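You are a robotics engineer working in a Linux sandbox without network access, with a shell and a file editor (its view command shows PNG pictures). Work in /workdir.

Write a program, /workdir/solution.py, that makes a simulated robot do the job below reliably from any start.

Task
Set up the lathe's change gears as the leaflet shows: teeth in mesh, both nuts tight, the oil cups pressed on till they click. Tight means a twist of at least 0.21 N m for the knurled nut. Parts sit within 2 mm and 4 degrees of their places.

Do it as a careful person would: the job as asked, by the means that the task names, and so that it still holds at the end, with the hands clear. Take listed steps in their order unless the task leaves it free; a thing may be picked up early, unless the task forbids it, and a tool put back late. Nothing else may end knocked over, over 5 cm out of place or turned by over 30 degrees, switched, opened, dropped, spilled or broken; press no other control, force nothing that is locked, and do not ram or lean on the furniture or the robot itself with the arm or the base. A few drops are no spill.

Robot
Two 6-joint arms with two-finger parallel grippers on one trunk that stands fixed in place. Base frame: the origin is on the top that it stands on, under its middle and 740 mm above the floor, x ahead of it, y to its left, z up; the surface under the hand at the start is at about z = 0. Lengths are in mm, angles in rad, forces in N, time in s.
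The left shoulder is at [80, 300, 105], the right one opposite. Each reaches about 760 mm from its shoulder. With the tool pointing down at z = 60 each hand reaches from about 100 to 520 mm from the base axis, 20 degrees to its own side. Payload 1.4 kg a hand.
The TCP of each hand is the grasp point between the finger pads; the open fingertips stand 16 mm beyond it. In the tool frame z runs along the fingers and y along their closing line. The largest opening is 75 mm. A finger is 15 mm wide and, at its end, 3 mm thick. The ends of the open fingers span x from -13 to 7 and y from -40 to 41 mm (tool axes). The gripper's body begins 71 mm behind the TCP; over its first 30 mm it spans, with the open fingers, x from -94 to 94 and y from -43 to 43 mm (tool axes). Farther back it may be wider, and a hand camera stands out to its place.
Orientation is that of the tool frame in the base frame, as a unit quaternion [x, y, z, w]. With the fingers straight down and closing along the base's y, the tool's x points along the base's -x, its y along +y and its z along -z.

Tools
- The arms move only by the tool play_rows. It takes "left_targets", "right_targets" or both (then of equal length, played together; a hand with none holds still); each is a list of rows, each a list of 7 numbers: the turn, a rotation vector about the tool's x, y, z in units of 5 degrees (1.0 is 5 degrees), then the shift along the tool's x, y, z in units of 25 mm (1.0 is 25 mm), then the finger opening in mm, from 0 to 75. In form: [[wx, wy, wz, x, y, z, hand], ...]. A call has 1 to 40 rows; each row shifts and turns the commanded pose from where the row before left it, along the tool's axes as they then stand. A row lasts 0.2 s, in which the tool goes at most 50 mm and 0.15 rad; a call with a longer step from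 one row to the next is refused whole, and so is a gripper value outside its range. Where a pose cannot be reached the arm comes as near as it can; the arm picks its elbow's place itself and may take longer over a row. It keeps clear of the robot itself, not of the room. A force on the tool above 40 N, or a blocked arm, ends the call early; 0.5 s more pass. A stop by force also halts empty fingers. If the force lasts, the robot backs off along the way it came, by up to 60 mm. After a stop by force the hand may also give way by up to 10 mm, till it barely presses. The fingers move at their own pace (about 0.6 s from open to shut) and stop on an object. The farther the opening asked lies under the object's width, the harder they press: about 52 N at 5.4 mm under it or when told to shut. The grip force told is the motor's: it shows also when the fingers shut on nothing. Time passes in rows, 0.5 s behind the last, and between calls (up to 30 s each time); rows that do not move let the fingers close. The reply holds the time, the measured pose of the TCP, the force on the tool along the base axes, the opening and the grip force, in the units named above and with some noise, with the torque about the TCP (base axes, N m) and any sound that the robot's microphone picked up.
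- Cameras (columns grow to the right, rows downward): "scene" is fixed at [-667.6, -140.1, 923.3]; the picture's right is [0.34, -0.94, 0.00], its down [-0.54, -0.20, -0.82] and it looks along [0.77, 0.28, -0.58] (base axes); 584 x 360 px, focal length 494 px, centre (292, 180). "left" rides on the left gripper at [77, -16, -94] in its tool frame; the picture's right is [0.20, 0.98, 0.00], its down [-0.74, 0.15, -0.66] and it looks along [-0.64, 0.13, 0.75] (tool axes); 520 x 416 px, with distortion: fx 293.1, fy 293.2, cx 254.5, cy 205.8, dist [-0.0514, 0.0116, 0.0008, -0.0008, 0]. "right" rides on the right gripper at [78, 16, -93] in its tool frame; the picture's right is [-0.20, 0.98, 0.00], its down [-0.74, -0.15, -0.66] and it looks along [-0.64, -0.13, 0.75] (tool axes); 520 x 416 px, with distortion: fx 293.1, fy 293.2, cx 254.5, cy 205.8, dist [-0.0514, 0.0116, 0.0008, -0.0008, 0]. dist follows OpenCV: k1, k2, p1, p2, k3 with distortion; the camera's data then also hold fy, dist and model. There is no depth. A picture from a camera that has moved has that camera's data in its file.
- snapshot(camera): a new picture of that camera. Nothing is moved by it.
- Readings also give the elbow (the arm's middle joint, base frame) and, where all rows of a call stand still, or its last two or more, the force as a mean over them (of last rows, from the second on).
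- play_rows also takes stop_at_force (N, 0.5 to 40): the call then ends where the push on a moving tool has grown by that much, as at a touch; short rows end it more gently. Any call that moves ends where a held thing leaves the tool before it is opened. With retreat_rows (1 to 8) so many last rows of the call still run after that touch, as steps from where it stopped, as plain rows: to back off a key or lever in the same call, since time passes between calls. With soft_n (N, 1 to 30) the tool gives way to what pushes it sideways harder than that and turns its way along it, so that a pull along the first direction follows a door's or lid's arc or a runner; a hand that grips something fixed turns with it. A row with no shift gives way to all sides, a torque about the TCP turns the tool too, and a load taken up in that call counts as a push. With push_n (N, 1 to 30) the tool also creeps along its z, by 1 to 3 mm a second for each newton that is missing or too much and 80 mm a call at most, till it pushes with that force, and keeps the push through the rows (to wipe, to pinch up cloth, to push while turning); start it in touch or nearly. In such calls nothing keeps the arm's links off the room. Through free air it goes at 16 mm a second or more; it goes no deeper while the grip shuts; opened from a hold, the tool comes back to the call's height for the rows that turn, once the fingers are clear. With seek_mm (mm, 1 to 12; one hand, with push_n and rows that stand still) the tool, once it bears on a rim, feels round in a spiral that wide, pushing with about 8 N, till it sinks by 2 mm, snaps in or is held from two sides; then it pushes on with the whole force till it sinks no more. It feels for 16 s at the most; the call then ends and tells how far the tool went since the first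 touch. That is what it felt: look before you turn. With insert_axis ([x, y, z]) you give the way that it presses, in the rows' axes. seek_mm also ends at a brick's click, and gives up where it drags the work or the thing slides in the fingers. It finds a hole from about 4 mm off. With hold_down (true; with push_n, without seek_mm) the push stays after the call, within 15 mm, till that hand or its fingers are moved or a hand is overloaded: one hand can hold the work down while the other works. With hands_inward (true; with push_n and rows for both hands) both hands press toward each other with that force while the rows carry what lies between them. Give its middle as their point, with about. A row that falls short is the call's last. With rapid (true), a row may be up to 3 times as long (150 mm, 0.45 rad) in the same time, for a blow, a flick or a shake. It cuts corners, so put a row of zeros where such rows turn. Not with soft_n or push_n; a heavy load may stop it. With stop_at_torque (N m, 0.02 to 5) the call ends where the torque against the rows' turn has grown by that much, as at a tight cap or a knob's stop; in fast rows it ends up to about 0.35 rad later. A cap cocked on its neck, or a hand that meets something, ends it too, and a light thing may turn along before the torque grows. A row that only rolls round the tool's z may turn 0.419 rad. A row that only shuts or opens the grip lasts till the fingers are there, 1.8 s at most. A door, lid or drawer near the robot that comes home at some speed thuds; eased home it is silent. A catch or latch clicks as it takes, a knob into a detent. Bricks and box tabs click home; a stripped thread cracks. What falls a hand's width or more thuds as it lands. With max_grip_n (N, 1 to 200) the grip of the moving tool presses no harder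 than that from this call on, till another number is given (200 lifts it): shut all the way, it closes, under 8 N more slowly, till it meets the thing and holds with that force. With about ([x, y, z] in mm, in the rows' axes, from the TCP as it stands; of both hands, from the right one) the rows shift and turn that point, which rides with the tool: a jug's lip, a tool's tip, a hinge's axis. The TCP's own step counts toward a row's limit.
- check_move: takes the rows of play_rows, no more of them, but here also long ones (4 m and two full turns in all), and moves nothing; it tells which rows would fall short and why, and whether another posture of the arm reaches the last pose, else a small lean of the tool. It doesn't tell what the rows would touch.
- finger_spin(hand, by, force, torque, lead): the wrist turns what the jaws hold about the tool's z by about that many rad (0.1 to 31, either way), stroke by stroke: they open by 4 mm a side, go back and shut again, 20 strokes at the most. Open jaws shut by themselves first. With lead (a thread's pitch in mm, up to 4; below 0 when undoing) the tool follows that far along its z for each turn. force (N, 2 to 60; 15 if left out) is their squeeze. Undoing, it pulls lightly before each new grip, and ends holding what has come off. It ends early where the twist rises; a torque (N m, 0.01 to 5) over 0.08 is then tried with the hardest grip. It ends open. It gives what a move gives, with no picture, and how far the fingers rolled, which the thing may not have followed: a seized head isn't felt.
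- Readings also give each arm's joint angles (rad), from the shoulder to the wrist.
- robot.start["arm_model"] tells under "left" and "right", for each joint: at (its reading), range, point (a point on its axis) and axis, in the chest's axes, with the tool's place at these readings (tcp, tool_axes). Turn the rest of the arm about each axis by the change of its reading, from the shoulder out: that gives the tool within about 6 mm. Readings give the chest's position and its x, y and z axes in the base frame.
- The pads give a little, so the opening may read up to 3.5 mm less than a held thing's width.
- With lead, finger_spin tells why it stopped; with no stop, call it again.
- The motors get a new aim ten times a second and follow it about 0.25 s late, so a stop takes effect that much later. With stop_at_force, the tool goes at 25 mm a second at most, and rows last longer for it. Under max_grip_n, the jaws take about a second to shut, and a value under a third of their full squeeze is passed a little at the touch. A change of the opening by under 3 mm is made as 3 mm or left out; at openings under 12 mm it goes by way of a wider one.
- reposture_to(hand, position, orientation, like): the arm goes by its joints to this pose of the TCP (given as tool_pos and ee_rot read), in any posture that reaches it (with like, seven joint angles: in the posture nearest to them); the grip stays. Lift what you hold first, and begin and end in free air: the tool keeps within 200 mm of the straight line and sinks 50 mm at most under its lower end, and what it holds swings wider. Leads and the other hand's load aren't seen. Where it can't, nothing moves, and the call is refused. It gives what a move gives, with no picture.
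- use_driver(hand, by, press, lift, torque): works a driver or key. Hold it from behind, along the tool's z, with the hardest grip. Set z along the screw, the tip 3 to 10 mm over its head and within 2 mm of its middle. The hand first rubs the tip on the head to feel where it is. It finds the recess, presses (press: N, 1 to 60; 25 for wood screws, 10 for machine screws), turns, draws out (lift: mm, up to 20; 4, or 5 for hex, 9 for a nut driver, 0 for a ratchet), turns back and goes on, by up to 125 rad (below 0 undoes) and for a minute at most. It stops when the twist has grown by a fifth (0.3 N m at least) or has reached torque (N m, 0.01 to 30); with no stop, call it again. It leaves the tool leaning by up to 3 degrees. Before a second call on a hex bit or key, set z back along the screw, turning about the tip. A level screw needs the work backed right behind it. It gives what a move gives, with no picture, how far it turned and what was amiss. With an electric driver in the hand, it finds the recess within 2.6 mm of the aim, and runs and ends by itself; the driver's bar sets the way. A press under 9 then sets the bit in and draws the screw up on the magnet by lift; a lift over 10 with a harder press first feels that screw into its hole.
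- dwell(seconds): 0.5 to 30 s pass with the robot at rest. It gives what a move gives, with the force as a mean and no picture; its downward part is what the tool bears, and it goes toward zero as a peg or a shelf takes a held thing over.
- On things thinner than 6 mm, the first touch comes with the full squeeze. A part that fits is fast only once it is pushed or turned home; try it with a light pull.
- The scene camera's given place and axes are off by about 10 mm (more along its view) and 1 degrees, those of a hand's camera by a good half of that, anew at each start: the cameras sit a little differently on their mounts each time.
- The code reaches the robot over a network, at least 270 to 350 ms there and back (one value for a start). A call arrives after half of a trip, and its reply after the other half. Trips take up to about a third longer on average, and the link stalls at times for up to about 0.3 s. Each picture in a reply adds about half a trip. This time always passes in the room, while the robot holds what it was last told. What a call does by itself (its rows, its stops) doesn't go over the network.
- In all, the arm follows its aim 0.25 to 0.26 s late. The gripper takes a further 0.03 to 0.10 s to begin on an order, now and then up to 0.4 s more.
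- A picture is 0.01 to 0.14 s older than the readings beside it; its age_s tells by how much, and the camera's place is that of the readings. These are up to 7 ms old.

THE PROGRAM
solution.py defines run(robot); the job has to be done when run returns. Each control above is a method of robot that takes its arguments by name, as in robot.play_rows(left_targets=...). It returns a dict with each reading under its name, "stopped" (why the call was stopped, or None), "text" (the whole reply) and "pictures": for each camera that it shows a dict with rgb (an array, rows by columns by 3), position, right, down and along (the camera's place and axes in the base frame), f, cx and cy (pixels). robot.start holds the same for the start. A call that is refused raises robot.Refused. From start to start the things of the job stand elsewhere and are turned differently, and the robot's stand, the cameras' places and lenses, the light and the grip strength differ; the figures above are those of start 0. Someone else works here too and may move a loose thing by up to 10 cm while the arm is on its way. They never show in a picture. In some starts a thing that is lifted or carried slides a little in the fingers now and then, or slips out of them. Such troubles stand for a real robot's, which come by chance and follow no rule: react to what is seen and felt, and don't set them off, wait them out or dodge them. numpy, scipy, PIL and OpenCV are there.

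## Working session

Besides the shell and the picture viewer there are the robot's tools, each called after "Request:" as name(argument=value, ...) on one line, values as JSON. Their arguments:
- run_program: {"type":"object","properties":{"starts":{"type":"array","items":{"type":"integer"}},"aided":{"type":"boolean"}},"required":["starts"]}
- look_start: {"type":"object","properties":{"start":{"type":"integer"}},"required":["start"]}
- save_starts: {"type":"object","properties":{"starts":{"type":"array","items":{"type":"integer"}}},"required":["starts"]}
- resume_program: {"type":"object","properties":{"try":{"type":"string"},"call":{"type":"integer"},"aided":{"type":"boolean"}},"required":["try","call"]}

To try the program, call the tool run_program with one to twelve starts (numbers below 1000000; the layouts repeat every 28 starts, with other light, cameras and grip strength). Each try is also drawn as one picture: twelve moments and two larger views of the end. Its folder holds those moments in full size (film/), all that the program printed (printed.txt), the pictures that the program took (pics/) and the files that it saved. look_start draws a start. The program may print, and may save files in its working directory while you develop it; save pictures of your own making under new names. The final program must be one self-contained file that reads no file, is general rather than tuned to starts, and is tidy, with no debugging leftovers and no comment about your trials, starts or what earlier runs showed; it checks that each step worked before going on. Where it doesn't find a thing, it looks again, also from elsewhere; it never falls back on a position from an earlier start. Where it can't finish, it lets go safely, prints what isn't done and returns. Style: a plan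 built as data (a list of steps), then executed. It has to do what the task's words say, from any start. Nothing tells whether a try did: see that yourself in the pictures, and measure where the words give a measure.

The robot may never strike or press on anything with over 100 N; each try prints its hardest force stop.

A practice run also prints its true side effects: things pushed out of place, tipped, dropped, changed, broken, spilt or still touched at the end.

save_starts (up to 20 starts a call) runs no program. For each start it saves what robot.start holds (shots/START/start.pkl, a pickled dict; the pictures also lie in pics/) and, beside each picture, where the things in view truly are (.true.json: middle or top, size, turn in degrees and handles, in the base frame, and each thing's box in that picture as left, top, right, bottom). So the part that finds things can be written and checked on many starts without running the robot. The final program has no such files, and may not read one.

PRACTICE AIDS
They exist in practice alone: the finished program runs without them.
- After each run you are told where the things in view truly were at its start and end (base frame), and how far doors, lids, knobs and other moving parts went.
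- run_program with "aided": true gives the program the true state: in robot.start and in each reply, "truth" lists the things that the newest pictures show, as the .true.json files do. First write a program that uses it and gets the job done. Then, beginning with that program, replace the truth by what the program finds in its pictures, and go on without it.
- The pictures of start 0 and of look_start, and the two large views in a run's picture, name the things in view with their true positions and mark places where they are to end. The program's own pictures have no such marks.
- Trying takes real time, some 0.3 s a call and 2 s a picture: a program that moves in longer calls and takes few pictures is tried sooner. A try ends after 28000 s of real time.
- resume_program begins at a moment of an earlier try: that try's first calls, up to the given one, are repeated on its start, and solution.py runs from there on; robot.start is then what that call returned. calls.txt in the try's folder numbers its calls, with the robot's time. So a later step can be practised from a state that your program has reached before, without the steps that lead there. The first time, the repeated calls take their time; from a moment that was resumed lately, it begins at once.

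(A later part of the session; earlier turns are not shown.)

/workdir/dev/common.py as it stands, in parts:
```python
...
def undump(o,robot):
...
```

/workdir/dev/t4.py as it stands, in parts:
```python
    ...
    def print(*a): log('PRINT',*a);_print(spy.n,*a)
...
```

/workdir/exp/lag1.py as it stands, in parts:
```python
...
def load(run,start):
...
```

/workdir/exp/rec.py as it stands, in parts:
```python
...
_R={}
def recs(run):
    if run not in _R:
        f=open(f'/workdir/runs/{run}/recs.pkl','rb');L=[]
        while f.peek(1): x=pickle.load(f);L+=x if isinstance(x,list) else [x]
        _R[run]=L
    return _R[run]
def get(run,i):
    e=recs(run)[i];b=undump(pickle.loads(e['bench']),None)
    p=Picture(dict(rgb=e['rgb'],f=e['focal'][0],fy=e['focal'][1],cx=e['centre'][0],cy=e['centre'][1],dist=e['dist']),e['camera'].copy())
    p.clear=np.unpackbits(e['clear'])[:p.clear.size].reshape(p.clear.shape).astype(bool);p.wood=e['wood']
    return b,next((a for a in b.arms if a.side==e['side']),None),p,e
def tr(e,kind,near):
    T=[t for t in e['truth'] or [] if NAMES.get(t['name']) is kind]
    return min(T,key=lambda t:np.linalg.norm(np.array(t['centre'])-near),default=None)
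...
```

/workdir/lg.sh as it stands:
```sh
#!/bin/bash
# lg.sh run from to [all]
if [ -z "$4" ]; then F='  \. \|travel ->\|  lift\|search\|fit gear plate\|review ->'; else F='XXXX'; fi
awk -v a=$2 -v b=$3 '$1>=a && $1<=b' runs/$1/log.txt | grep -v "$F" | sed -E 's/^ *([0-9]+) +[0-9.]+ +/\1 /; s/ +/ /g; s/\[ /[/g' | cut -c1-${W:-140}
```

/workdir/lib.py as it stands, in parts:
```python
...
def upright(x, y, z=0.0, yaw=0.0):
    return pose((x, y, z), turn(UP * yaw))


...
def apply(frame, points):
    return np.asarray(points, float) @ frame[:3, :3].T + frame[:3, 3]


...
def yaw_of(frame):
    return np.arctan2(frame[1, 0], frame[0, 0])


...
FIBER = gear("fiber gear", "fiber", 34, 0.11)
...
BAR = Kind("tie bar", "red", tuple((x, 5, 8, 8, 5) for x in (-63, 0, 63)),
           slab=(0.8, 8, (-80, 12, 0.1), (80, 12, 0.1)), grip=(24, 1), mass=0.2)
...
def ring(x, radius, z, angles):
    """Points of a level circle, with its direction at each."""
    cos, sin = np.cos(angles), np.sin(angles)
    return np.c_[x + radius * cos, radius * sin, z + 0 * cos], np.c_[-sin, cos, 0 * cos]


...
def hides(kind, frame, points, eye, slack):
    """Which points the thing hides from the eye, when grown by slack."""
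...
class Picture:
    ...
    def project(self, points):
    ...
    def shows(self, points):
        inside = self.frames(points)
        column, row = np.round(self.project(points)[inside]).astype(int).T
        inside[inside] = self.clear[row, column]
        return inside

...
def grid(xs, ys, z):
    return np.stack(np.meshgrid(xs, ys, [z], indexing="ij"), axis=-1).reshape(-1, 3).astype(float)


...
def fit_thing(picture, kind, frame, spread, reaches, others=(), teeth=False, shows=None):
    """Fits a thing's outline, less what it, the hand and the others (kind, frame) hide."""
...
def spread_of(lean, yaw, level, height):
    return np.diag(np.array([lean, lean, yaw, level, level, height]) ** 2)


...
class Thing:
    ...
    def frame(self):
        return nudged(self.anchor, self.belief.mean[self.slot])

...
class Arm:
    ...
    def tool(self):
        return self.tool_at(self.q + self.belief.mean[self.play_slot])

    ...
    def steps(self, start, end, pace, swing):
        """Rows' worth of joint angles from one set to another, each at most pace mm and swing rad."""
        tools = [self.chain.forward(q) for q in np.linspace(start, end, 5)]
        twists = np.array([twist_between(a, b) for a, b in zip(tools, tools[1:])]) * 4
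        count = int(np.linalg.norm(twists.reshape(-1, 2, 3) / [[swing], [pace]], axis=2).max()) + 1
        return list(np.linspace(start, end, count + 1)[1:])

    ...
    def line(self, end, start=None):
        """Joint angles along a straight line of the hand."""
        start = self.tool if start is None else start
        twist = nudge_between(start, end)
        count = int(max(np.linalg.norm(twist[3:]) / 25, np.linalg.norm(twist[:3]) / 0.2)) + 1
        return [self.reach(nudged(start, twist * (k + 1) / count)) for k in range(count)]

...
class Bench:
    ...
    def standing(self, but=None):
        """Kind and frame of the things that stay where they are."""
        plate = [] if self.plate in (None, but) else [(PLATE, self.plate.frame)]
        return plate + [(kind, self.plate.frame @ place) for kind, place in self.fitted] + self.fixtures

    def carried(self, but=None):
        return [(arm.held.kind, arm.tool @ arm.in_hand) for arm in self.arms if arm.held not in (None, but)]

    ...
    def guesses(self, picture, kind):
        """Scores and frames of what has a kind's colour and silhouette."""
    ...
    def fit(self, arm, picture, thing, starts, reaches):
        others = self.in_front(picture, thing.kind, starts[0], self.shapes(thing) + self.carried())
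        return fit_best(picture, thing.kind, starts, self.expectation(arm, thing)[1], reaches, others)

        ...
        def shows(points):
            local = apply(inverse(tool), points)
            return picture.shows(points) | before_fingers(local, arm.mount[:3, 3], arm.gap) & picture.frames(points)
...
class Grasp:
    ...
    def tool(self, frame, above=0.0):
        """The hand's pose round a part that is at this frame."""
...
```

View /workdir/view/r.png

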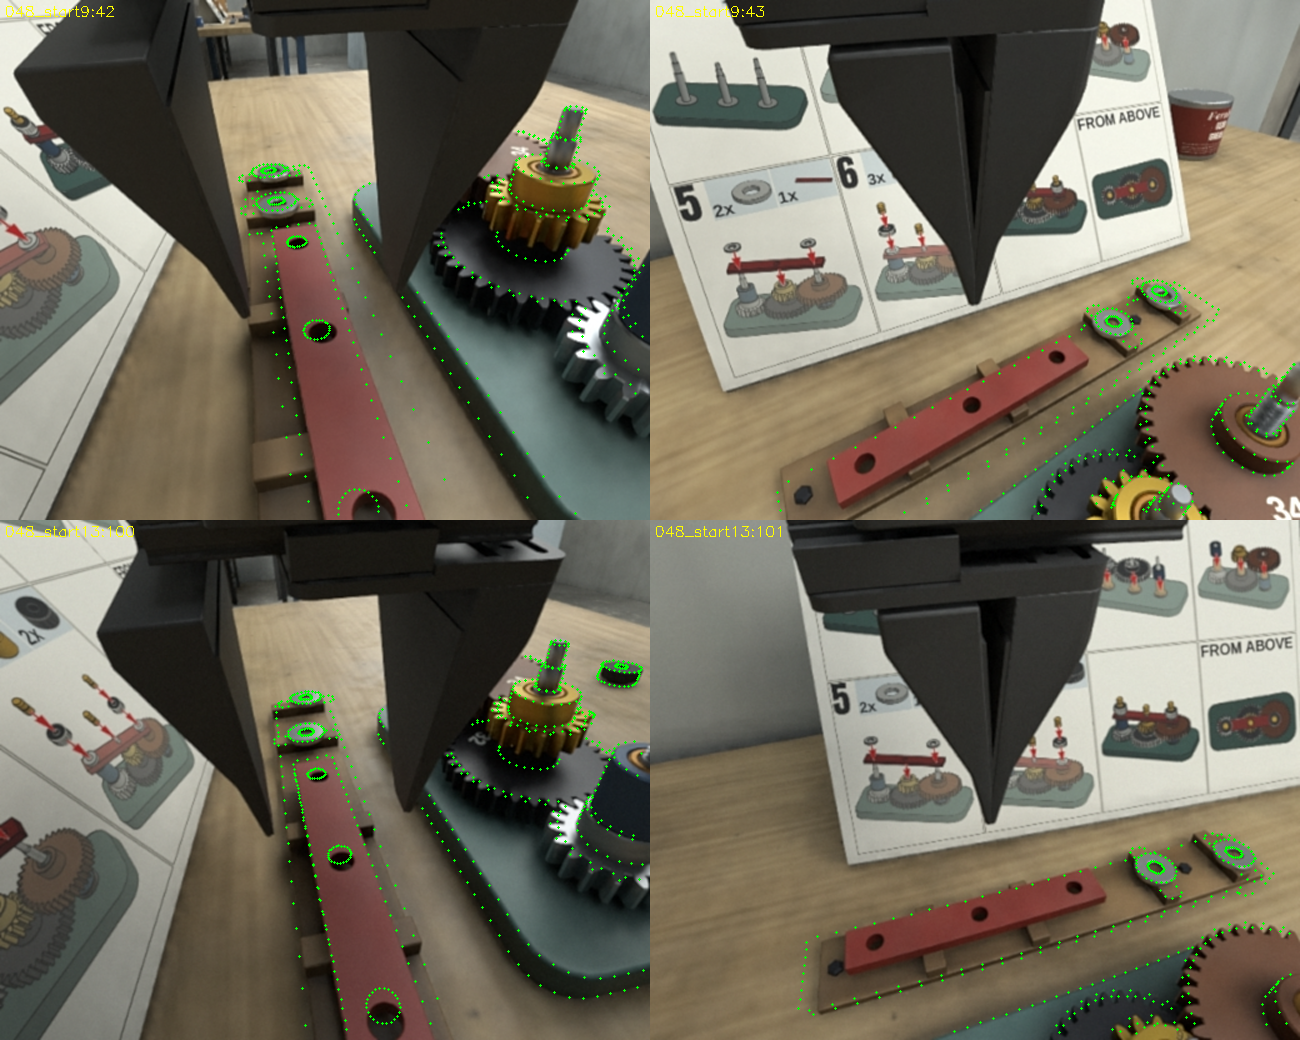

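```bash
cd /workdir && cat > /tmp/a.py <<'E'
import sys;sys.path.insert(0,'/workdir/exp')
from rec import *
np.set_printoptions(precision=2)
for run,i in (('048_start9',42),('048_start9',43),('048_start9',45),('048_start13',100),('048_start13',101)):
    b,arm,p,e=get(run,i);t=tr(e,BAR,np.zeros(3));f=upright(*t['centre'][:2],15,np.radians(t['yaw']))
    P=apply(f,grid(np.linspace(-50,50,9),(-4,4),8));P=P[p.shows(P)];c,r=np.round(p.project(P)).astype(int).T
    g=b.guesses(p,BAR)[0];fit=fit_thing(p,BAR,g[1],spread_of(.01,.05,4,1),(4,3,2,2))
    print(run,i,np.percentile((p.tints-p.wood)[r,c],[20,50,80],axis=0).T.tolist().__repr__()[:0],np.percentile((p.tints-p.wood)[r,c],[20,50,80],axis=0).T.ravel(),'score %.2f q %.2f n %d'%(g[0],fit.quality,fit.count),g[1][:2,3],np.degrees(yaw_of(g[1])).round(),t['centre'],t['yaw'],'rack yaw',np.degrees(yaw_of(b.rack)).round())
E
python /tmp/a.py; f(){ W=170 ./lg.sh $1 $2 $3 a | grep -v '^[0-9]* \. ' | grep -v "travel ->\|gear plate\|search\|lift"; }; f 048_start17 190 296 | grep -v "descend\|settle\|fit " | cut -c1-150 | head -70
```

```text
048_start9 42  [ 0.32  0.36  0.39  0.21  0.21  0.22 -0.58 -0.51 -0.41] score 0.09 q 0.17 n 6 [ 896.88 -262.3 ] 59.0 [451.0, -97.0, 19.0] -43.0 rack yaw -44.0
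048_start9 43  [ 0.51  0.54  0.56  0.16  0.16  0.17 -0.51 -0.49 -0.46] score 0.70 q 1.00 n 158 [449.25 -97.22] -42.0 [451.0, -97.0, 19.0] -43.0 rack yaw -44.0
048_start9 45  [ 0.45  0.47  0.49  0.18  0.19  0.19 -0.44 -0.37 -0.34] score 0.60 q 0.55 n 116 [444.37 -89.74] -43.0 [451.0, -97.0, 19.0] -43.0 rack yaw -44.0
048_start13 100  [ 0.3   0.34  0.37  0.21  0.22  0.22 -0.41 -0.31 -0.2 ] score 0.04 q 0.00 n 0 [342.24  99.66] 78.0 [380.0, -16.0, 19.0] -45.0 rack yaw -46.0
048_start13 101  [ 0.53  0.55  0.57  0.16  0.17  0.18 -0.39 -0.37 -0.34] score 0.70 q 1.00 n 158 [381.59 -19.46] -46.0 [380.0, -16.0, 19.0] -45.0 rack yaw -46.0
190 look 60
190 review -> oil (440,97)1.5 tie (327,37)1.5
190 approach FAILS no iron gear was found
190 fetch FAILS no iron gear was found
190 PRINT Trouble with the iron gear: no iron gear was found.
190 fetch 
190 approach 
190 rest 
193 look 61
193 review -> spac(110,-101)1.5 spac(50,63)1.5 knur(91,105)1.5 iron(-92,-117)0.4 knur(139,3)1.5
193 rest 
196 look 62
196 review -> iron(-96,-107)0.9
196 measure_part -> True [-94.6 -108.1 0.1] err [-5.6 0.9 -2.1]
196 approach -> right tilt 0.22 spare 24 
196 take_hold 
199 take_hold -> in_hand [6.1 0.1 31.2] tilt 0.225 side -0.004
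200 set_down 
202 look 63
202 review -> wash(211,-89)1.5
202 measure_held -> 0.4 in_hand [6. -0.2 30.9] tilt 0.227 side -0.005 err [-3. 1.4 -2.3]
205 let_go 
207 set_down -> [40.1 -120.8 0. ] err [-2.9 2.2 -2.2]
207 approach 
207 rest 
210 look 64
210 review -> iron(41,-122)1.4 knur(138,-7)1.5
210 measure_part -> True [41.1 -122.5 -0. ] err [-1.9 0.5 -2.2]
210 approach -> left tilt -0.05 spare 24 
210 take_hold 
217 take_hold FAILS the fingers did not get down round the iron gear
217 fetch FAILS the fingers did not get down round the iron gear
217 PRINT Trouble with the iron gear: the fingers did not get down round the iron gear.
217 let_go 
219 fetch 
219 approach 
221 look 65
221 review -> spac(110,-104)1.5 wash(209,-91)1.5 iron(41,-123)1.5
221 measure_part -> True [40. -122.2 -0. ] err [-3. 0.8 -2.2]
221 approach -> left tilt -0.05 spare 24 
221 take_hold 
228 take_hold FAILS the fingers did not get down round the iron gear
228 fetch FAILS the fingers did not get down round the iron gear
228 PRINT Trouble with the iron gear: the fingers did not get down round the iron gear.
228 let_go 
230 fetch 
230 approach 
232 look 66
232 review -> spac(109,-105)1.5 wash(208,-92)1.5 oil (134,206)1.5 iron(38,-123)1.5 wash(247,-44)1.5
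232 measure_part -> True [39.5 -122.9 -0. ] err [-3.5 0.1 -2.2]
232 approach -> left tilt -0.05 spare 24 
232 take_hold 
237 take_hold -> in_hand [-0.7 0. 29.6] tilt -0.048 side -0.001
238 line_up 
240 look 67
240 measure_held -> 0.7 in_hand [-1.4 0.1 29.8] tilt -0.043 side 0.001 err [-1.5 0.8 -1.3]
244 line_up -> None h 74.6 xy [0.1 0.7] lean 0.1 yaw 2.93 push 0.0
244 lower 
253 lower -> None h 22.2 xy [1.8 -1.3] lean 0.6 yaw 2.93 push 16.956508438690914
254 let_go 
257 inspect 
258 look 68
258 height_on_stud -> 22.485001332367528
258 inspect -> 22.485001332367528 seat 21.7 err [-0.9 -0.2 -1.6]
258 ===== spacer C real 485 cpu 59
258 fetch 
258 approach 
260 look 69
260 review -> wash(208,-91)1.5 spac(110,-103)1.5
260 measure_part -> True [109.5 -103.6 -0. ] err [-2.5 0.4 -0.2]
```

```bash
cd /workdir && W=170 ./lg.sh 048_start17 210 217 a | grep '^[0-9]* \. \|settle'; f(){ W=170 ./lg.sh $1 $2 $3 a | grep -v '^[0-9]* \. ' | grep -v "travel ->\|gear plate\|search\|lift"; }; f 048_start17 278 296 | cut -c1-150 | head -24; echo; f 048_start16 366 383 | head -24;  echo; f 048_start27 386 396 | head -20
```

```text
211 . 7 l [49.5 -124.5 51.3] h1.19 t0.04 gap 54.0 F[-0.2 1.5 1.5] tz -0.01 
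212 . 5 l [49.5 -125.2 50.7] h1.19 t0.04 gap 54.0 F[0.7 0.6 1.3] tz 0.02 
213 . 5 l [49.6 -125.1 50.6] h1.19 t0.04 gap 54.0 F[-0.3 1. 0.8] tz -0.01 
214 . 6 l [49.6 -125.1 50.4] h1.19 t0.04 gap 54.0 F[0.2 2. 1.6] tz 0.03 
215 . 6 l [49.6 -125.1 50.3] h1.19 t0.04 gap 54.0 F[-0.4 1.8 1.1] tz 0.01 
216 . 6 l [49.7 -125. 50.2] h1.19 t0.04 gap 54.0 F[-0.2 0.8 1.2] tz 0.02 
216 settle -> [8.2 -2.3 19.4]
217 . 9 l [49.4 -125.7 49.8] h1.19 t0.04 gap 54.0 F[0.3 0. 1.4] tz 0.02 
278 descend -> [32. 16.6 5. ] h 34.2 xy [0.7 -2.3] lean 0.4 yaw 2.77 push 16.582207422273726
279 descend -> [24. 17.5 5. ] h 23.1 xy [1.3 -2.3] lean 0.7 yaw 2.77 push 17.47151936333919
279 lower -> None h 23.1 xy [1.3 -2.3] lean 0.7 yaw 2.77 push 17.47151936333919
280 descend -> [19.1 23.5] h 20.5 xy [1.2 -5. ] lean 0.8 yaw 2.77 push 23.47151936333919
280 let_go 
283 inspect 
284 look 71
284 height_on_stud -> 20.885538075182264
284 inspect -> 20.885538075182264 seat 21.7 err [-2.7 0.5 0.5]
284 ===== spacer A real 540 cpu 60
284 fetch 
284 approach 
286 look 72
286 review -> knur(138,-6)1.5
288 look 73
288 review -> spac(54,60)0.8 wash(247,-44)1.5 wash(208,-91)1.5 knur(95,102)0.6 knur(138,-6)1.5
290 look 74
290 review -> 
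292 look 75
292 review -> spac(54,60)0.8 wash(208,-91)1.5 wash(247,-44)1.5 knur(95,102)0.6 knur(138,-6)1.5
294 look 76
294 review -> knur(139,-8)1.5
296 look 77
296 review -> spac(54,60)0.8 wash(208,-91)1.5 wash(247,-44)1.5 knur(94,101)0.6 knur(139,-8)1.5

368 tighten 
369 tighten -> False h 75.1 xy [0.6 -0.3] lean 0.3 yaw -2.47 push 1.5
370 tighten 
371 tighten -> True h 75.7 xy [-0.9 0.7] lean 0.5 yaw -3.11 push 1.5
371 let_go 
374 inspect 
375 look 59
375 height_on_stud -> 81.42036065874042
375 inspect -> 81.42036065874042 seat 82.0 err [-0.7 -1.3 -0.1]
375 ===== knurled nut C real 1389 cpu 55
375 fetch 
375 approach 
377 look 60
377 review -> oil (46,86)1.5 oil (94,84)1.5
377 approach FAILS there is no clear way to the part
377 make_room 
377 approach 
377 approach FAILS there is no clear way to the part
377 fetch FAILS there is no clear way to the part
377 PRINT Trouble with the knurled nut: there is no clear way to the part.
377 let_go 
379 fetch 
379 approach 
379 approach FAILS there is no clear way to the part

386 tighten 
387 tighten -> False h 84.6 xy [0.9 1.7] lean 0.8 yaw -1.88 push 1.5
388 tighten 
390 tighten -> True h 83.3 xy [1.2 0.2] lean 0.3 yaw -3.12 push 1.5
390 let_go 
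393 inspect 
394 look 61
394 height_on_stud -> 81.66929694771216
394 inspect -> 81.66929694771216 seat 82.0 err [-1.9 -1. -0.2]
394 ===== knurled nut C real 1447 cpu 49
394 fetch 
394 approach 
394 approach FAILS there is no clear way to the part
394 make_room 
394 approach 
394 approach FAILS there is no clear way to the part
394 fetch FAILS there is no clear way to the part
394 PRINT Trouble with the knurled nut: there is no clear way to the part.
394 let_go 
396 fetch 
```

```bash
cd /workdir && grep -E "PRINT|=====" runs/048_start26/log.txt | sed -E 's/^ *([0-9]+) +[0-9.]+ +/\1 /; s/ +/ /g' | cut -c1-110 | sed -n 9,30p; cat > /tmp/a.py <<'E'
import sys;sys.path.insert(0,'/workdir/exp')
from rec import *
for run,ck in(('048_start27',394),('048_start16',375)):
    b=undump(pickle.load(open(f'/workdir/runs/{run}/ck_{ck}.pkl','rb')),None)
    print(run,[(t.kind.name[:5],t.frame[:3,3].round().tolist(),round(float(t.trust),1),state if 0 else round(t.frame[2,2],1)) for t in b.loose],b.main.tool[:3,3],b.plate.frame[:2,3])
E
python /tmp/a.py; grep -n "review" runs/048_start27/log.txt | grep knur | sed -E 's/ +/ /g' | tail -5 | cut -c1-200; python exp/rec.py o 048_start17:72 048_start17:74 048_start16:60 048_start27:61
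```

```text
227 ===== fiber gear C real 505 cpu 32
266 ===== tie bar B real 587 cpu 36
288 ===== washer A real 646 cpu 37
307 ===== washer C real 683 cpu 39
324 ===== knurled nut A real 715 cpu 41
473 ===== knurled nut C real 2061 cpu 52
954 PRINT Traceback (most recent call last):
 pickle.dump(dump(f.bench),open(f'ck_{SPY[0].n}.pkl','wb'));log('=====',f.kind.name,f.step.stud,f'real {time.t
048_start27 [('oil c', [357.0, 310.0, -0.0], 1.5, np.float64(1.0)), ('oil c', [320.0, 245.0, -0.0], 1.5, np.float64(1.0)), ('oil c', [610.0, 440.0, -0.0], 1.5, np.float64(1.0)), ('knurl', [409.0, 221.0, 17.0], 0.2, np.float64(1.0)), ('knurl', [325.0, 140.0, 17.0], 0.5, np.float64(1.0))] [424.5 218.7 138.8] [376.7 172.6]
048_start16 [('oil c', [95.0, 85.0, 0.0], 1.5, np.float64(1.0)), ('oil c', [198.0, 140.0, 0.0], 1.5, np.float64(1.0)), ('oil c', [46.0, 87.0, -0.0], 1.5, np.float64(1.0)), ('knurl', [104.0, 26.0, 0.0], 1.5, np.float64(1.0)), ('knurl', [248.0, 53.0, 17.0], 0.5, np.float64(1.0)), ('knurl', [209.0, 7.0, 17.0], 0.5, np.float64(1.0)), ('knurl', [288.0, 97.0, 17.0], 0.5, np.float64(1.0)), ('oil c', [406.0, 207.0, -0.0], 0.2, np.float64(1.0))] [296.5  91.9 138.1] [254.3  37. ]
67: 25 0.0 review -> oil (319,242)1.5 spac(140,39)1.5 stee(257,277)1.5 knur(169,172)1.0 tie (478,111)0.4 knur(409,221)0.2
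68: 25 0.0 review -> spac(190,104)1.5 wash(354,-18)1.5 spac(141,39)1.5 knur(169,171)1.5 iron(240,-32)1.0
583: 212 0.0 review -> oil (358,313)1.5 bras(230,364)1.5 knur(316,349)1.5
885: 324 0.0 review -> oil (357,310)1.5 oil (320,245)1.5 knur(312,345)1.5 oil (610,440)1.5
913: 335 0.0 review -> oil (357,310)1.5 oil (320,245)1.5 knur(170,170)1.5
```

View /workdir/view/r.png

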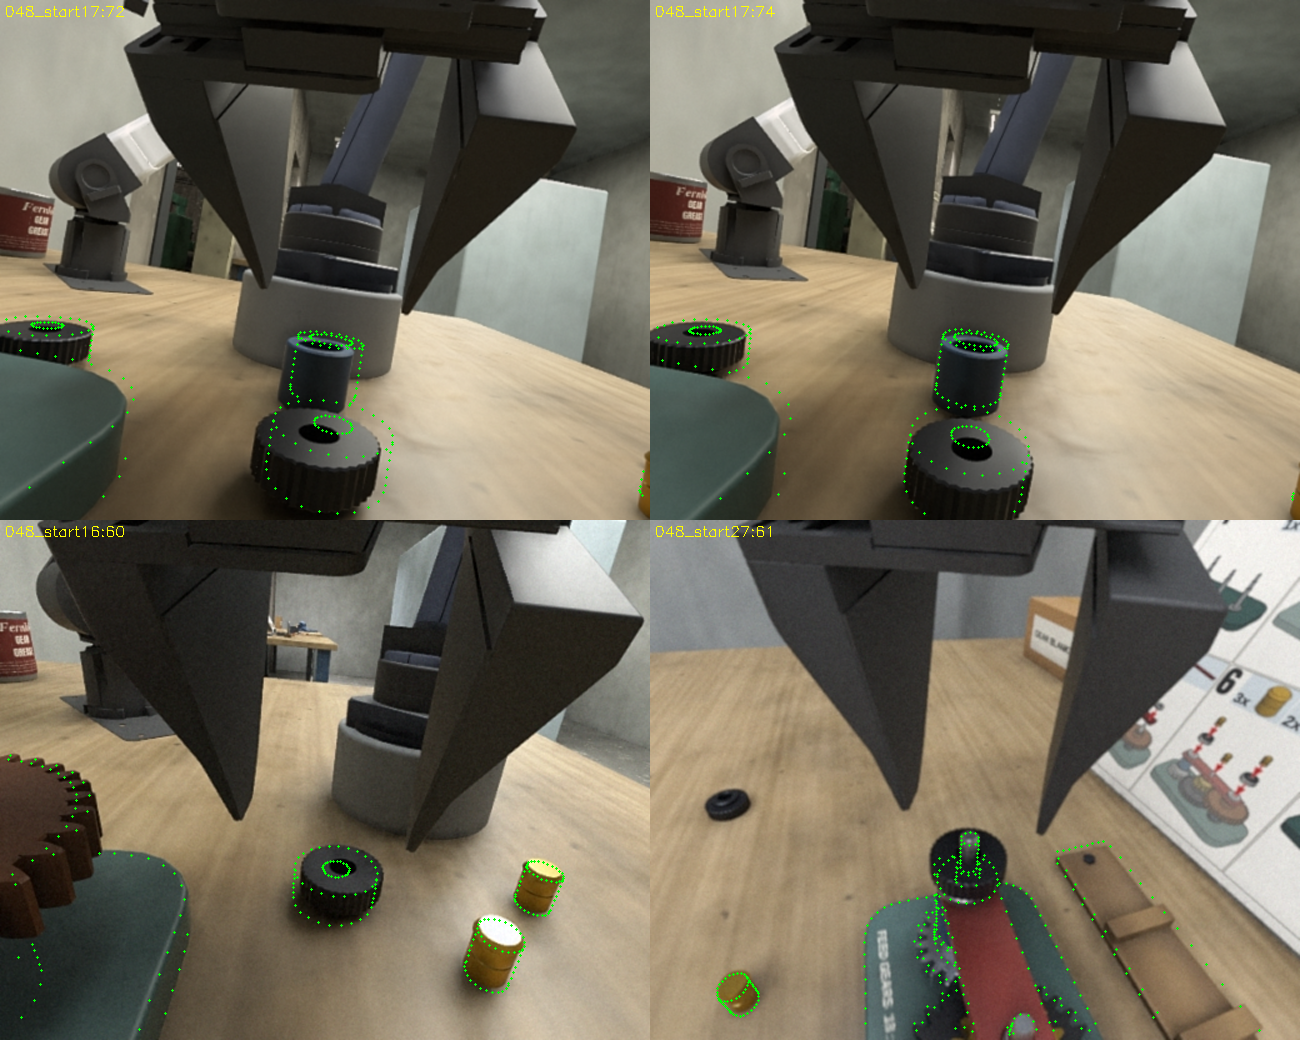

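```bash
cd /workdir && f(){ W=170 ./lg.sh $1 $2 $3 a | grep -v '^[0-9]* \. ' | grep -v "travel ->\|gear plate\|search\|lift"; }; f 048_start26 324 473 | grep -E "approach ->|set_down ->|FAIL|measure_part|tighten ->|line_up ->|make_room" | cut -c1-120 | awk 'NR<=16||NR%4==0' | head -36; echo; f 048_start26 473 600 | grep -E "approach ->|set_down ->|FAIL|measure_part|tighten ->|line_up ->|make_room|review" | cut -c1-150 | head -40
```

```text
326 measure_part -> True [256.2 313.6 0. ] err [-0.8 -1.4 0.1]
326 approach -> left tilt 0.22 spare 24 
333 line_up -> None h 110.6 xy [0.5 -0.2] lean 0.2 yaw 1.78 push 0.0
337 tighten -> False h 91.0 xy [0.6 0.9] lean 0.2 yaw 1.58 push 1.5
341 tighten -> False h 93.2 xy [0.6 2.1] lean 0.8 yaw -2.83 push 1.5
345 tighten -> False h 92.0 xy [1.6 2.4] lean 0.5 yaw -2.91 push 1.5
349 tighten -> False h 91.2 xy [0.4 1.7] lean 0.5 yaw -2.85 push 1.5
353 tighten -> False h 90.4 xy [-0.3 2. ] lean 0.4 yaw -2.79 push 1.5
357 tighten -> False h 88.7 xy [0.5 2. ] lean 0.3 yaw -2.86 push 1.5
361 tighten -> False h 89.0 xy [-0.3 1.8] lean 0.7 yaw -2.81 push 1.5
365 tighten -> False h 88.2 xy [1.6 2.7] lean 0.6 yaw -2.89 push 1.5
369 tighten -> False h 87.0 xy [0.5 1.9] lean 0.9 yaw -2.83 push 1.5
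373 tighten -> False h 87.3 xy [0.4 2. ] lean 0.9 yaw -2.80 push 1.5
377 tighten -> False h 86.5 xy [0.5 2. ] lean 0.8 yaw -2.87 push 1.5
381 tighten -> False h 85.0 xy [0.6 0.4] lean 0.3 yaw 0.88 push 1.5
384 tighten -> False h 81.5 xy [-2.3 -0.2] lean 0.7 yaw -2.82 push 1.5
401 tighten -> False h 82.5 xy [-3.1 -0.2] lean 0.6 yaw -3.03 push 1.5
416 tighten -> False h 84.1 xy [-1.5 0.4] lean 0.3 yaw -2.85 push 1.5
434 tighten -> False h 82.2 xy [-3.1 1.7] lean 1.0 yaw 2.69 push 1.5
449 tighten -> False h 82.6 xy [-2.2 1.3] lean 0.9 yaw 2.82 push 1.5
466 tighten -> False h 82.1 xy [-3.3 1.9] lean 1.2 yaw 2.64 push 1.5
```

```bash
cd /workdir && W=150 ./lg.sh 048_start26 379 408 a | grep -v "tighten $" | cut -c1-150; W=150 ./lg.sh 048_start26 464 469 a | cut -c1-150;  W=150 ./lg.sh 048_start26 473 954 a | grep -v '^[0-9]* \. ' | cut -c1-130 | head -30
```

```text
379 . 5 {'max_grip_n': 25} l [406.7 202.1 103.5] h-0.65 t-0.24 gap 30.7 F[-4.6 0.3 1.9] tz 0.28 
380 . 5 {'max_grip_n': 35} l [406.1 202.2 103.5] h-0.78 t-0.23 gap 31.0 F[-4.2 1.1 1. ] tz 0.36 
381 . 5 {'max_grip_n': 50} l [406.2 203.1 103.5] h-0.90 t-0.23 gap 30.7 F[-5.7 1. 0.7] tz 0.32 
381 tighten -> False h 85.0 xy [0.6 0.4] lean 0.3 yaw 0.88 push 1.5
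382 . 1 {'then_open': 46.2} l [405.3 203.4 102.7] h-0.87 t-0.23 gap 45.9 F[3.2 -0.4 1.7] tz -0.01 
383 . 22 {'then_open': 0} l [408.5 196.8 100.4] h1.89 t-0.22 gap 30.7 F[-3.1 1. 0. ] tz 0.11 
384 . 6 {'max_grip_n': 25} l [408.6 199.6 100.1] h1.69 t-0.23 gap 31.0 F[6. -2.1 4.1] tz 0.11 
384 tighten -> False h 81.5 xy [-2.3 -0.2] lean 0.7 yaw -2.82 push 1.5
385 . 29 {'stop_at_torque': 0.18} l [409. 201.2 99.9] h1.46 t-0.24 gap 30.4 F[-0.8 0.7 0.1] tz -0.29 stopped in row 4 (left hand): the torque grew by 
386 . 5 {'max_grip_n': 25} l [408.4 199.6 100.1] h1.31 t-0.23 gap 31.0 F[5.9 -0.1 2.9] tz 0.29 
387 . 5 {'max_grip_n': 35} l [407.5 198.7 99.9] h1.17 t-0.22 gap 31.0 F[3. -0.1 1.1] tz 0.22 
388 . 5 {'max_grip_n': 50} l [408.8 199.7 99.9] h1.00 t-0.23 gap 30.4 F[5.7 -0.5 2.6] tz 0.13 
388 tighten -> False h 81.3 xy [-3.2 1.7] lean 0.7 yaw 2.78 push 1.5
389 . 1 {'then_open': 46.2} l [409.4 200.3 100. ] h1.02 t-0.23 gap 46.2 F[1. 0.3 -0.2] tz -0.04 
390 . 8 {'then_open': 0} l [408. 197.7 100.4] h1.96 t-0.22 gap 30.4 F[-5.8 3.2 -0.3] tz 0.04 
391 . 6 {'max_grip_n': 25} l [408.6 198.5 100.6] h1.76 t-0.22 gap 31.0 F[4. -2.1 3.1] tz 0.23 
392 . 5 {'max_grip_n': 35} l [408.5 199.5 100.2] h1.60 t-0.23 gap 30.7 F[3.1 0.9 1.7] tz 0.10 
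392 tighten -> False h 81.6 xy [-2.3 -0.1] lean 0.5 yaw -2.91 push 1.5
393 . 28 {'stop_at_torque': 0.18} l [409. 201.3 100. ] h1.44 t-0.24 gap 30.4 F[-0.5 0.5 0. ] tz -0.28 stopped in row 3 (left hand): the torque grew by
394 . 5 {'max_grip_n': 25} l [408.6 200. 100.4] h1.31 t-0.23 gap 31.0 F[5. -1.9 3.2] tz 0.30 
395 . 5 {'max_grip_n': 35} l [407.8 198.8 100.2] h1.17 t-0.22 gap 31.0 F[5.7 -0.1 2.5] tz 0.20 
396 . 5 {'max_grip_n': 50} l [408.6 199.8 99.9] h1.00 t-0.23 gap 30.4 F[5. -1.2 2.2] tz 0.07 
396 tighten -> False h 81.3 xy [-3.2 1.5] lean 0.8 yaw 2.78 push 1.5
397 . 1 {'then_open': 46.2} l [409. 199.6 100. ] h1.03 t-0.23 gap 46.2 F[-0.8 0.9 -0.9] tz -0.05 
398 . 8 {'then_open': 0} l [408.3 198.4 101.6] h1.97 t-0.22 gap 30.4 F[-4.1 1.6 0.9] tz 0.07 
399 . 6 {'max_grip_n': 25} l [408.6 198. 101.6] h1.77 t-0.22 gap 31.0 F[4.9 -0.6 2.5] tz 0.20 
400 . 5 {'max_grip_n': 35} l [408.3 199.1 101.2] h1.62 t-0.23 gap 31.0 F[4.7 -1. 3.4] tz 0.22 
401 . 5 {'max_grip_n': 50} l [408.6 200.4 101.1] h1.48 t-0.23 gap 30.4 F[5.7 -1.7 2.7] tz 0.30 
401 tighten -> False h 82.5 xy [-3.1 -0.2] lean 0.6 yaw -3.03 push 1.5
402 . 27 {'stop_at_torque': 0.18} l [409.2 201.6 101.1] h1.38 t-0.23 gap 30.0 F[-2.7 2.7 -0.6] tz -0.29 stopped in row 3 (left hand): the torque grew 
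403 . 5 {'max_grip_n': 25} l [408.7 200. 100.9] h1.25 t-0.23 gap 30.7 F[3.7 -1.2 2.3] tz 0.36 
404 . 5 {'max_grip_n': 35} l [408.2 199.5 100.8] h1.12 t-0.22 gap 31.0 F[6.4 -1. 2.7] tz 0.25 
405 . 5 {'max_grip_n': 50} l [408.1 199.5 100.8] h0.97 t-0.23 gap 30.4 F[5.9 -0.3 2.6] tz 0.10 
405 tighten -> False h 82.2 xy [-2.6 1.5] lean 0.6 yaw 2.74 push 1.5
406 . 1 {'then_open': 46.2} l [406.6 200. 100.5] h1.00 t-0.23 gap 46.5 F[-2.8 2. -1.7] tz 0.01 
407 . 8 {'then_open': 0} l [408.2 197. 101.8] h1.94 t-0.22 gap 30.4 F[-5.9 2.3 0.7] tz 0.05 
408 . 6 {'max_grip_n': 25} l [408.4 198.5 101.8] h1.75 t-0.22 gap 31.0 F[3.7 -1.8 2.4] tz 0.31 
464 . 5 {'max_grip_n': 25} l [408.4 199.9 100.9] h1.14 t-0.24 gap 31.0 F[3.3 -0.9 1. ] tz 0.28 
465 . 5 {'max_grip_n': 35} l [408.2 199.6 100.8] h1.01 t-0.23 gap 31.0 F[4.5 -0.8 1.9] tz 0.21 
466 . 5 {'max_grip_n': 50} l [408.5 200. 100.7] h0.86 t-0.24 gap 30.4 F[5.6 -1.8 2.9] tz 0.15 
466 tighten -> False h 82.1 xy [-3.3 1.9] lean 1.2 yaw 2.64 push 1.5
467 . 1 {'then_open': 46.2} l [410.1 199.5 100.6] h0.90 t-0.24 gap 46.2 F[2. 0.3 1.2] tz 0.00 
468 . 9 {'then_open': 0} l [408.5 198.4 102.1] h1.97 t-0.22 gap 30.7 F[-6.1 2.4 -0.2] tz -0.04 
468 tighten 
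469 . 6 {'max_grip_n': 25} l [408.7 197.7 102.2] h1.79 t-0.22 gap 30.7 F[3.9 -2.5 3. ] tz 0.37 
469 tighten -> True h 83.6 xy [-0.7 1.1] lean 0.5 yaw -2.72 push 1.5
469 let_go 
473 look 54
473 fit gear plate q 0.61 n 93 [354.1 153.3 -0.2] lean 0.1
473 fit gear plate q 0.47 n 95 [354. 153.2 0.1] lean 0.2
473 height_on_stud -> 81.03385063307883
473 inspect -> 81.03385063307883 seat 82.0 err [-0.4 -0. -0. ]
473 ===== knurled nut C real 2061 cpu 52
473 fetch 
473 approach 
473 search 
473 travel -> False
473 travel -> False
473 travel -> False
473 travel -> False
473 rest 
474 travel -> True
474 practise 
475 travel -> True
476 look 55
476 fit gear plate q 0.41 n 75 [321.9 15.9 -3.6] lean 4.3
476 fit gear plate q 0.38 n 77 [319.8 13.8 2.2] lean 4.1
476 fit gear plate q 0.43 n 75 [320.7 12.2 3.8] lean 4.4
476 fit gear plate q 0.41 n 76 [320.5 10.6 7.5] lean 5.7
476 fit gear plate q 0.41 n 76 [319.4 9.4 10.2] lean 5.8
477 travel -> True
478 look 56
478 fit gear plate q 0.20 n 341 [419.2 151. -6.9] lean 5.3
478 fit gear plate q 0.19 n 347 [421.4 154.4 -5.7] lean 7.7
478 fit gear plate q 0.21 n 354 [421.3 171.1 -12.5] lean 6.5
478 fit gear plate q 0.25 n 325 [417.5 181.6 -16.7] lean 4.1
478 fit gear plate q 0.22 n 322 [417. 183.9 -17.2] lean 4.6
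```

```bash
cd /workdir
cat > /tmp/a.py <<'E'
import sys;sys.path.insert(0,'/workdir/exp')
from rec import *
import rec,glob
np.set_printoptions(precision=2)
D={BAR:[],FIBER:[]}
for run in sorted(glob.glob('/workdir/runs/04[68]_start*')):
    run=run.split('/')[-1];R=recs(run)
    for i in range(5,min(len(R),70)):
        e=R[i]
        if not e['side']: continue
        T={k:tr(e,k,np.zeros(3)) for k in D}
        if not any(t and t['centre'][2]<22 for t in T.values()): continue
        b,arm,p,e=get(run,i)
        for k,t in T.items():
            if not t or t['centre'][2]>22 or np.linalg.norm(p.eye-t['centre'])>330: continue
            f=upright(*t['centre'][:2],15*(k is BAR),np.radians(t['yaw']))
            P=apply(f,grid((-45,-30,-18,18,30,45),(-3,3),8) if k is BAR else ring(0,28,12.5,np.arange(12)*.52)[0]);P=P[p.shows(P)]
            for o,pl in b.standing()+b.carried(): P=P[~hides(o,pl,P,p.eye,3)] if len(P) else P
            if len(P)<8: continue
            c,r=np.round(p.project(P)).astype(int).T;D[k].append(np.median((p.tints-p.wood)[r,c],axis=0))
    del rec._R[run]
im=np.zeros((500,700,3),np.uint8)
for k,col in((BAR,(0,0,255)),(FIBER,(0,255,255))):
    A=np.array(D[k]);print(k.name,len(A),np.percentile(A,[2,10,50,90,98],axis=0).T)
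    for a in A: cv2.circle(im,(int(a[0]*700),int(300-a[1]*700)),2,col,-1)
for v in np.arange(-.2,1,.1): cv2.line(im,(int(v*700),0),(int(v*700),500),(70,70,70));cv2.line(im,(0,int(300-v*700)),(700,int(300-v*700)),(70,70,70) if abs(v)>.01 else (255,255,255))
cv2.imwrite('/workdir/view/r.png',im)
E
OMP_NUM_THREADS=1 timeout 570 python /tmp/a.py
```

```text
tie bar 374 [[ 0.38  0.52  0.56  0.58  0.59]
 [ 0.13  0.15  0.17  0.18  0.2 ]
 [-0.82 -0.6  -0.46 -0.37 -0.3 ]]
fiber gear 87 [[ 0.19  0.21  0.23  0.25  0.26]
 [-0.06 -0.05 -0.02  0.    0.03]
 [-1.   -0.92 -0.59 -0.48 -0.44]]
```

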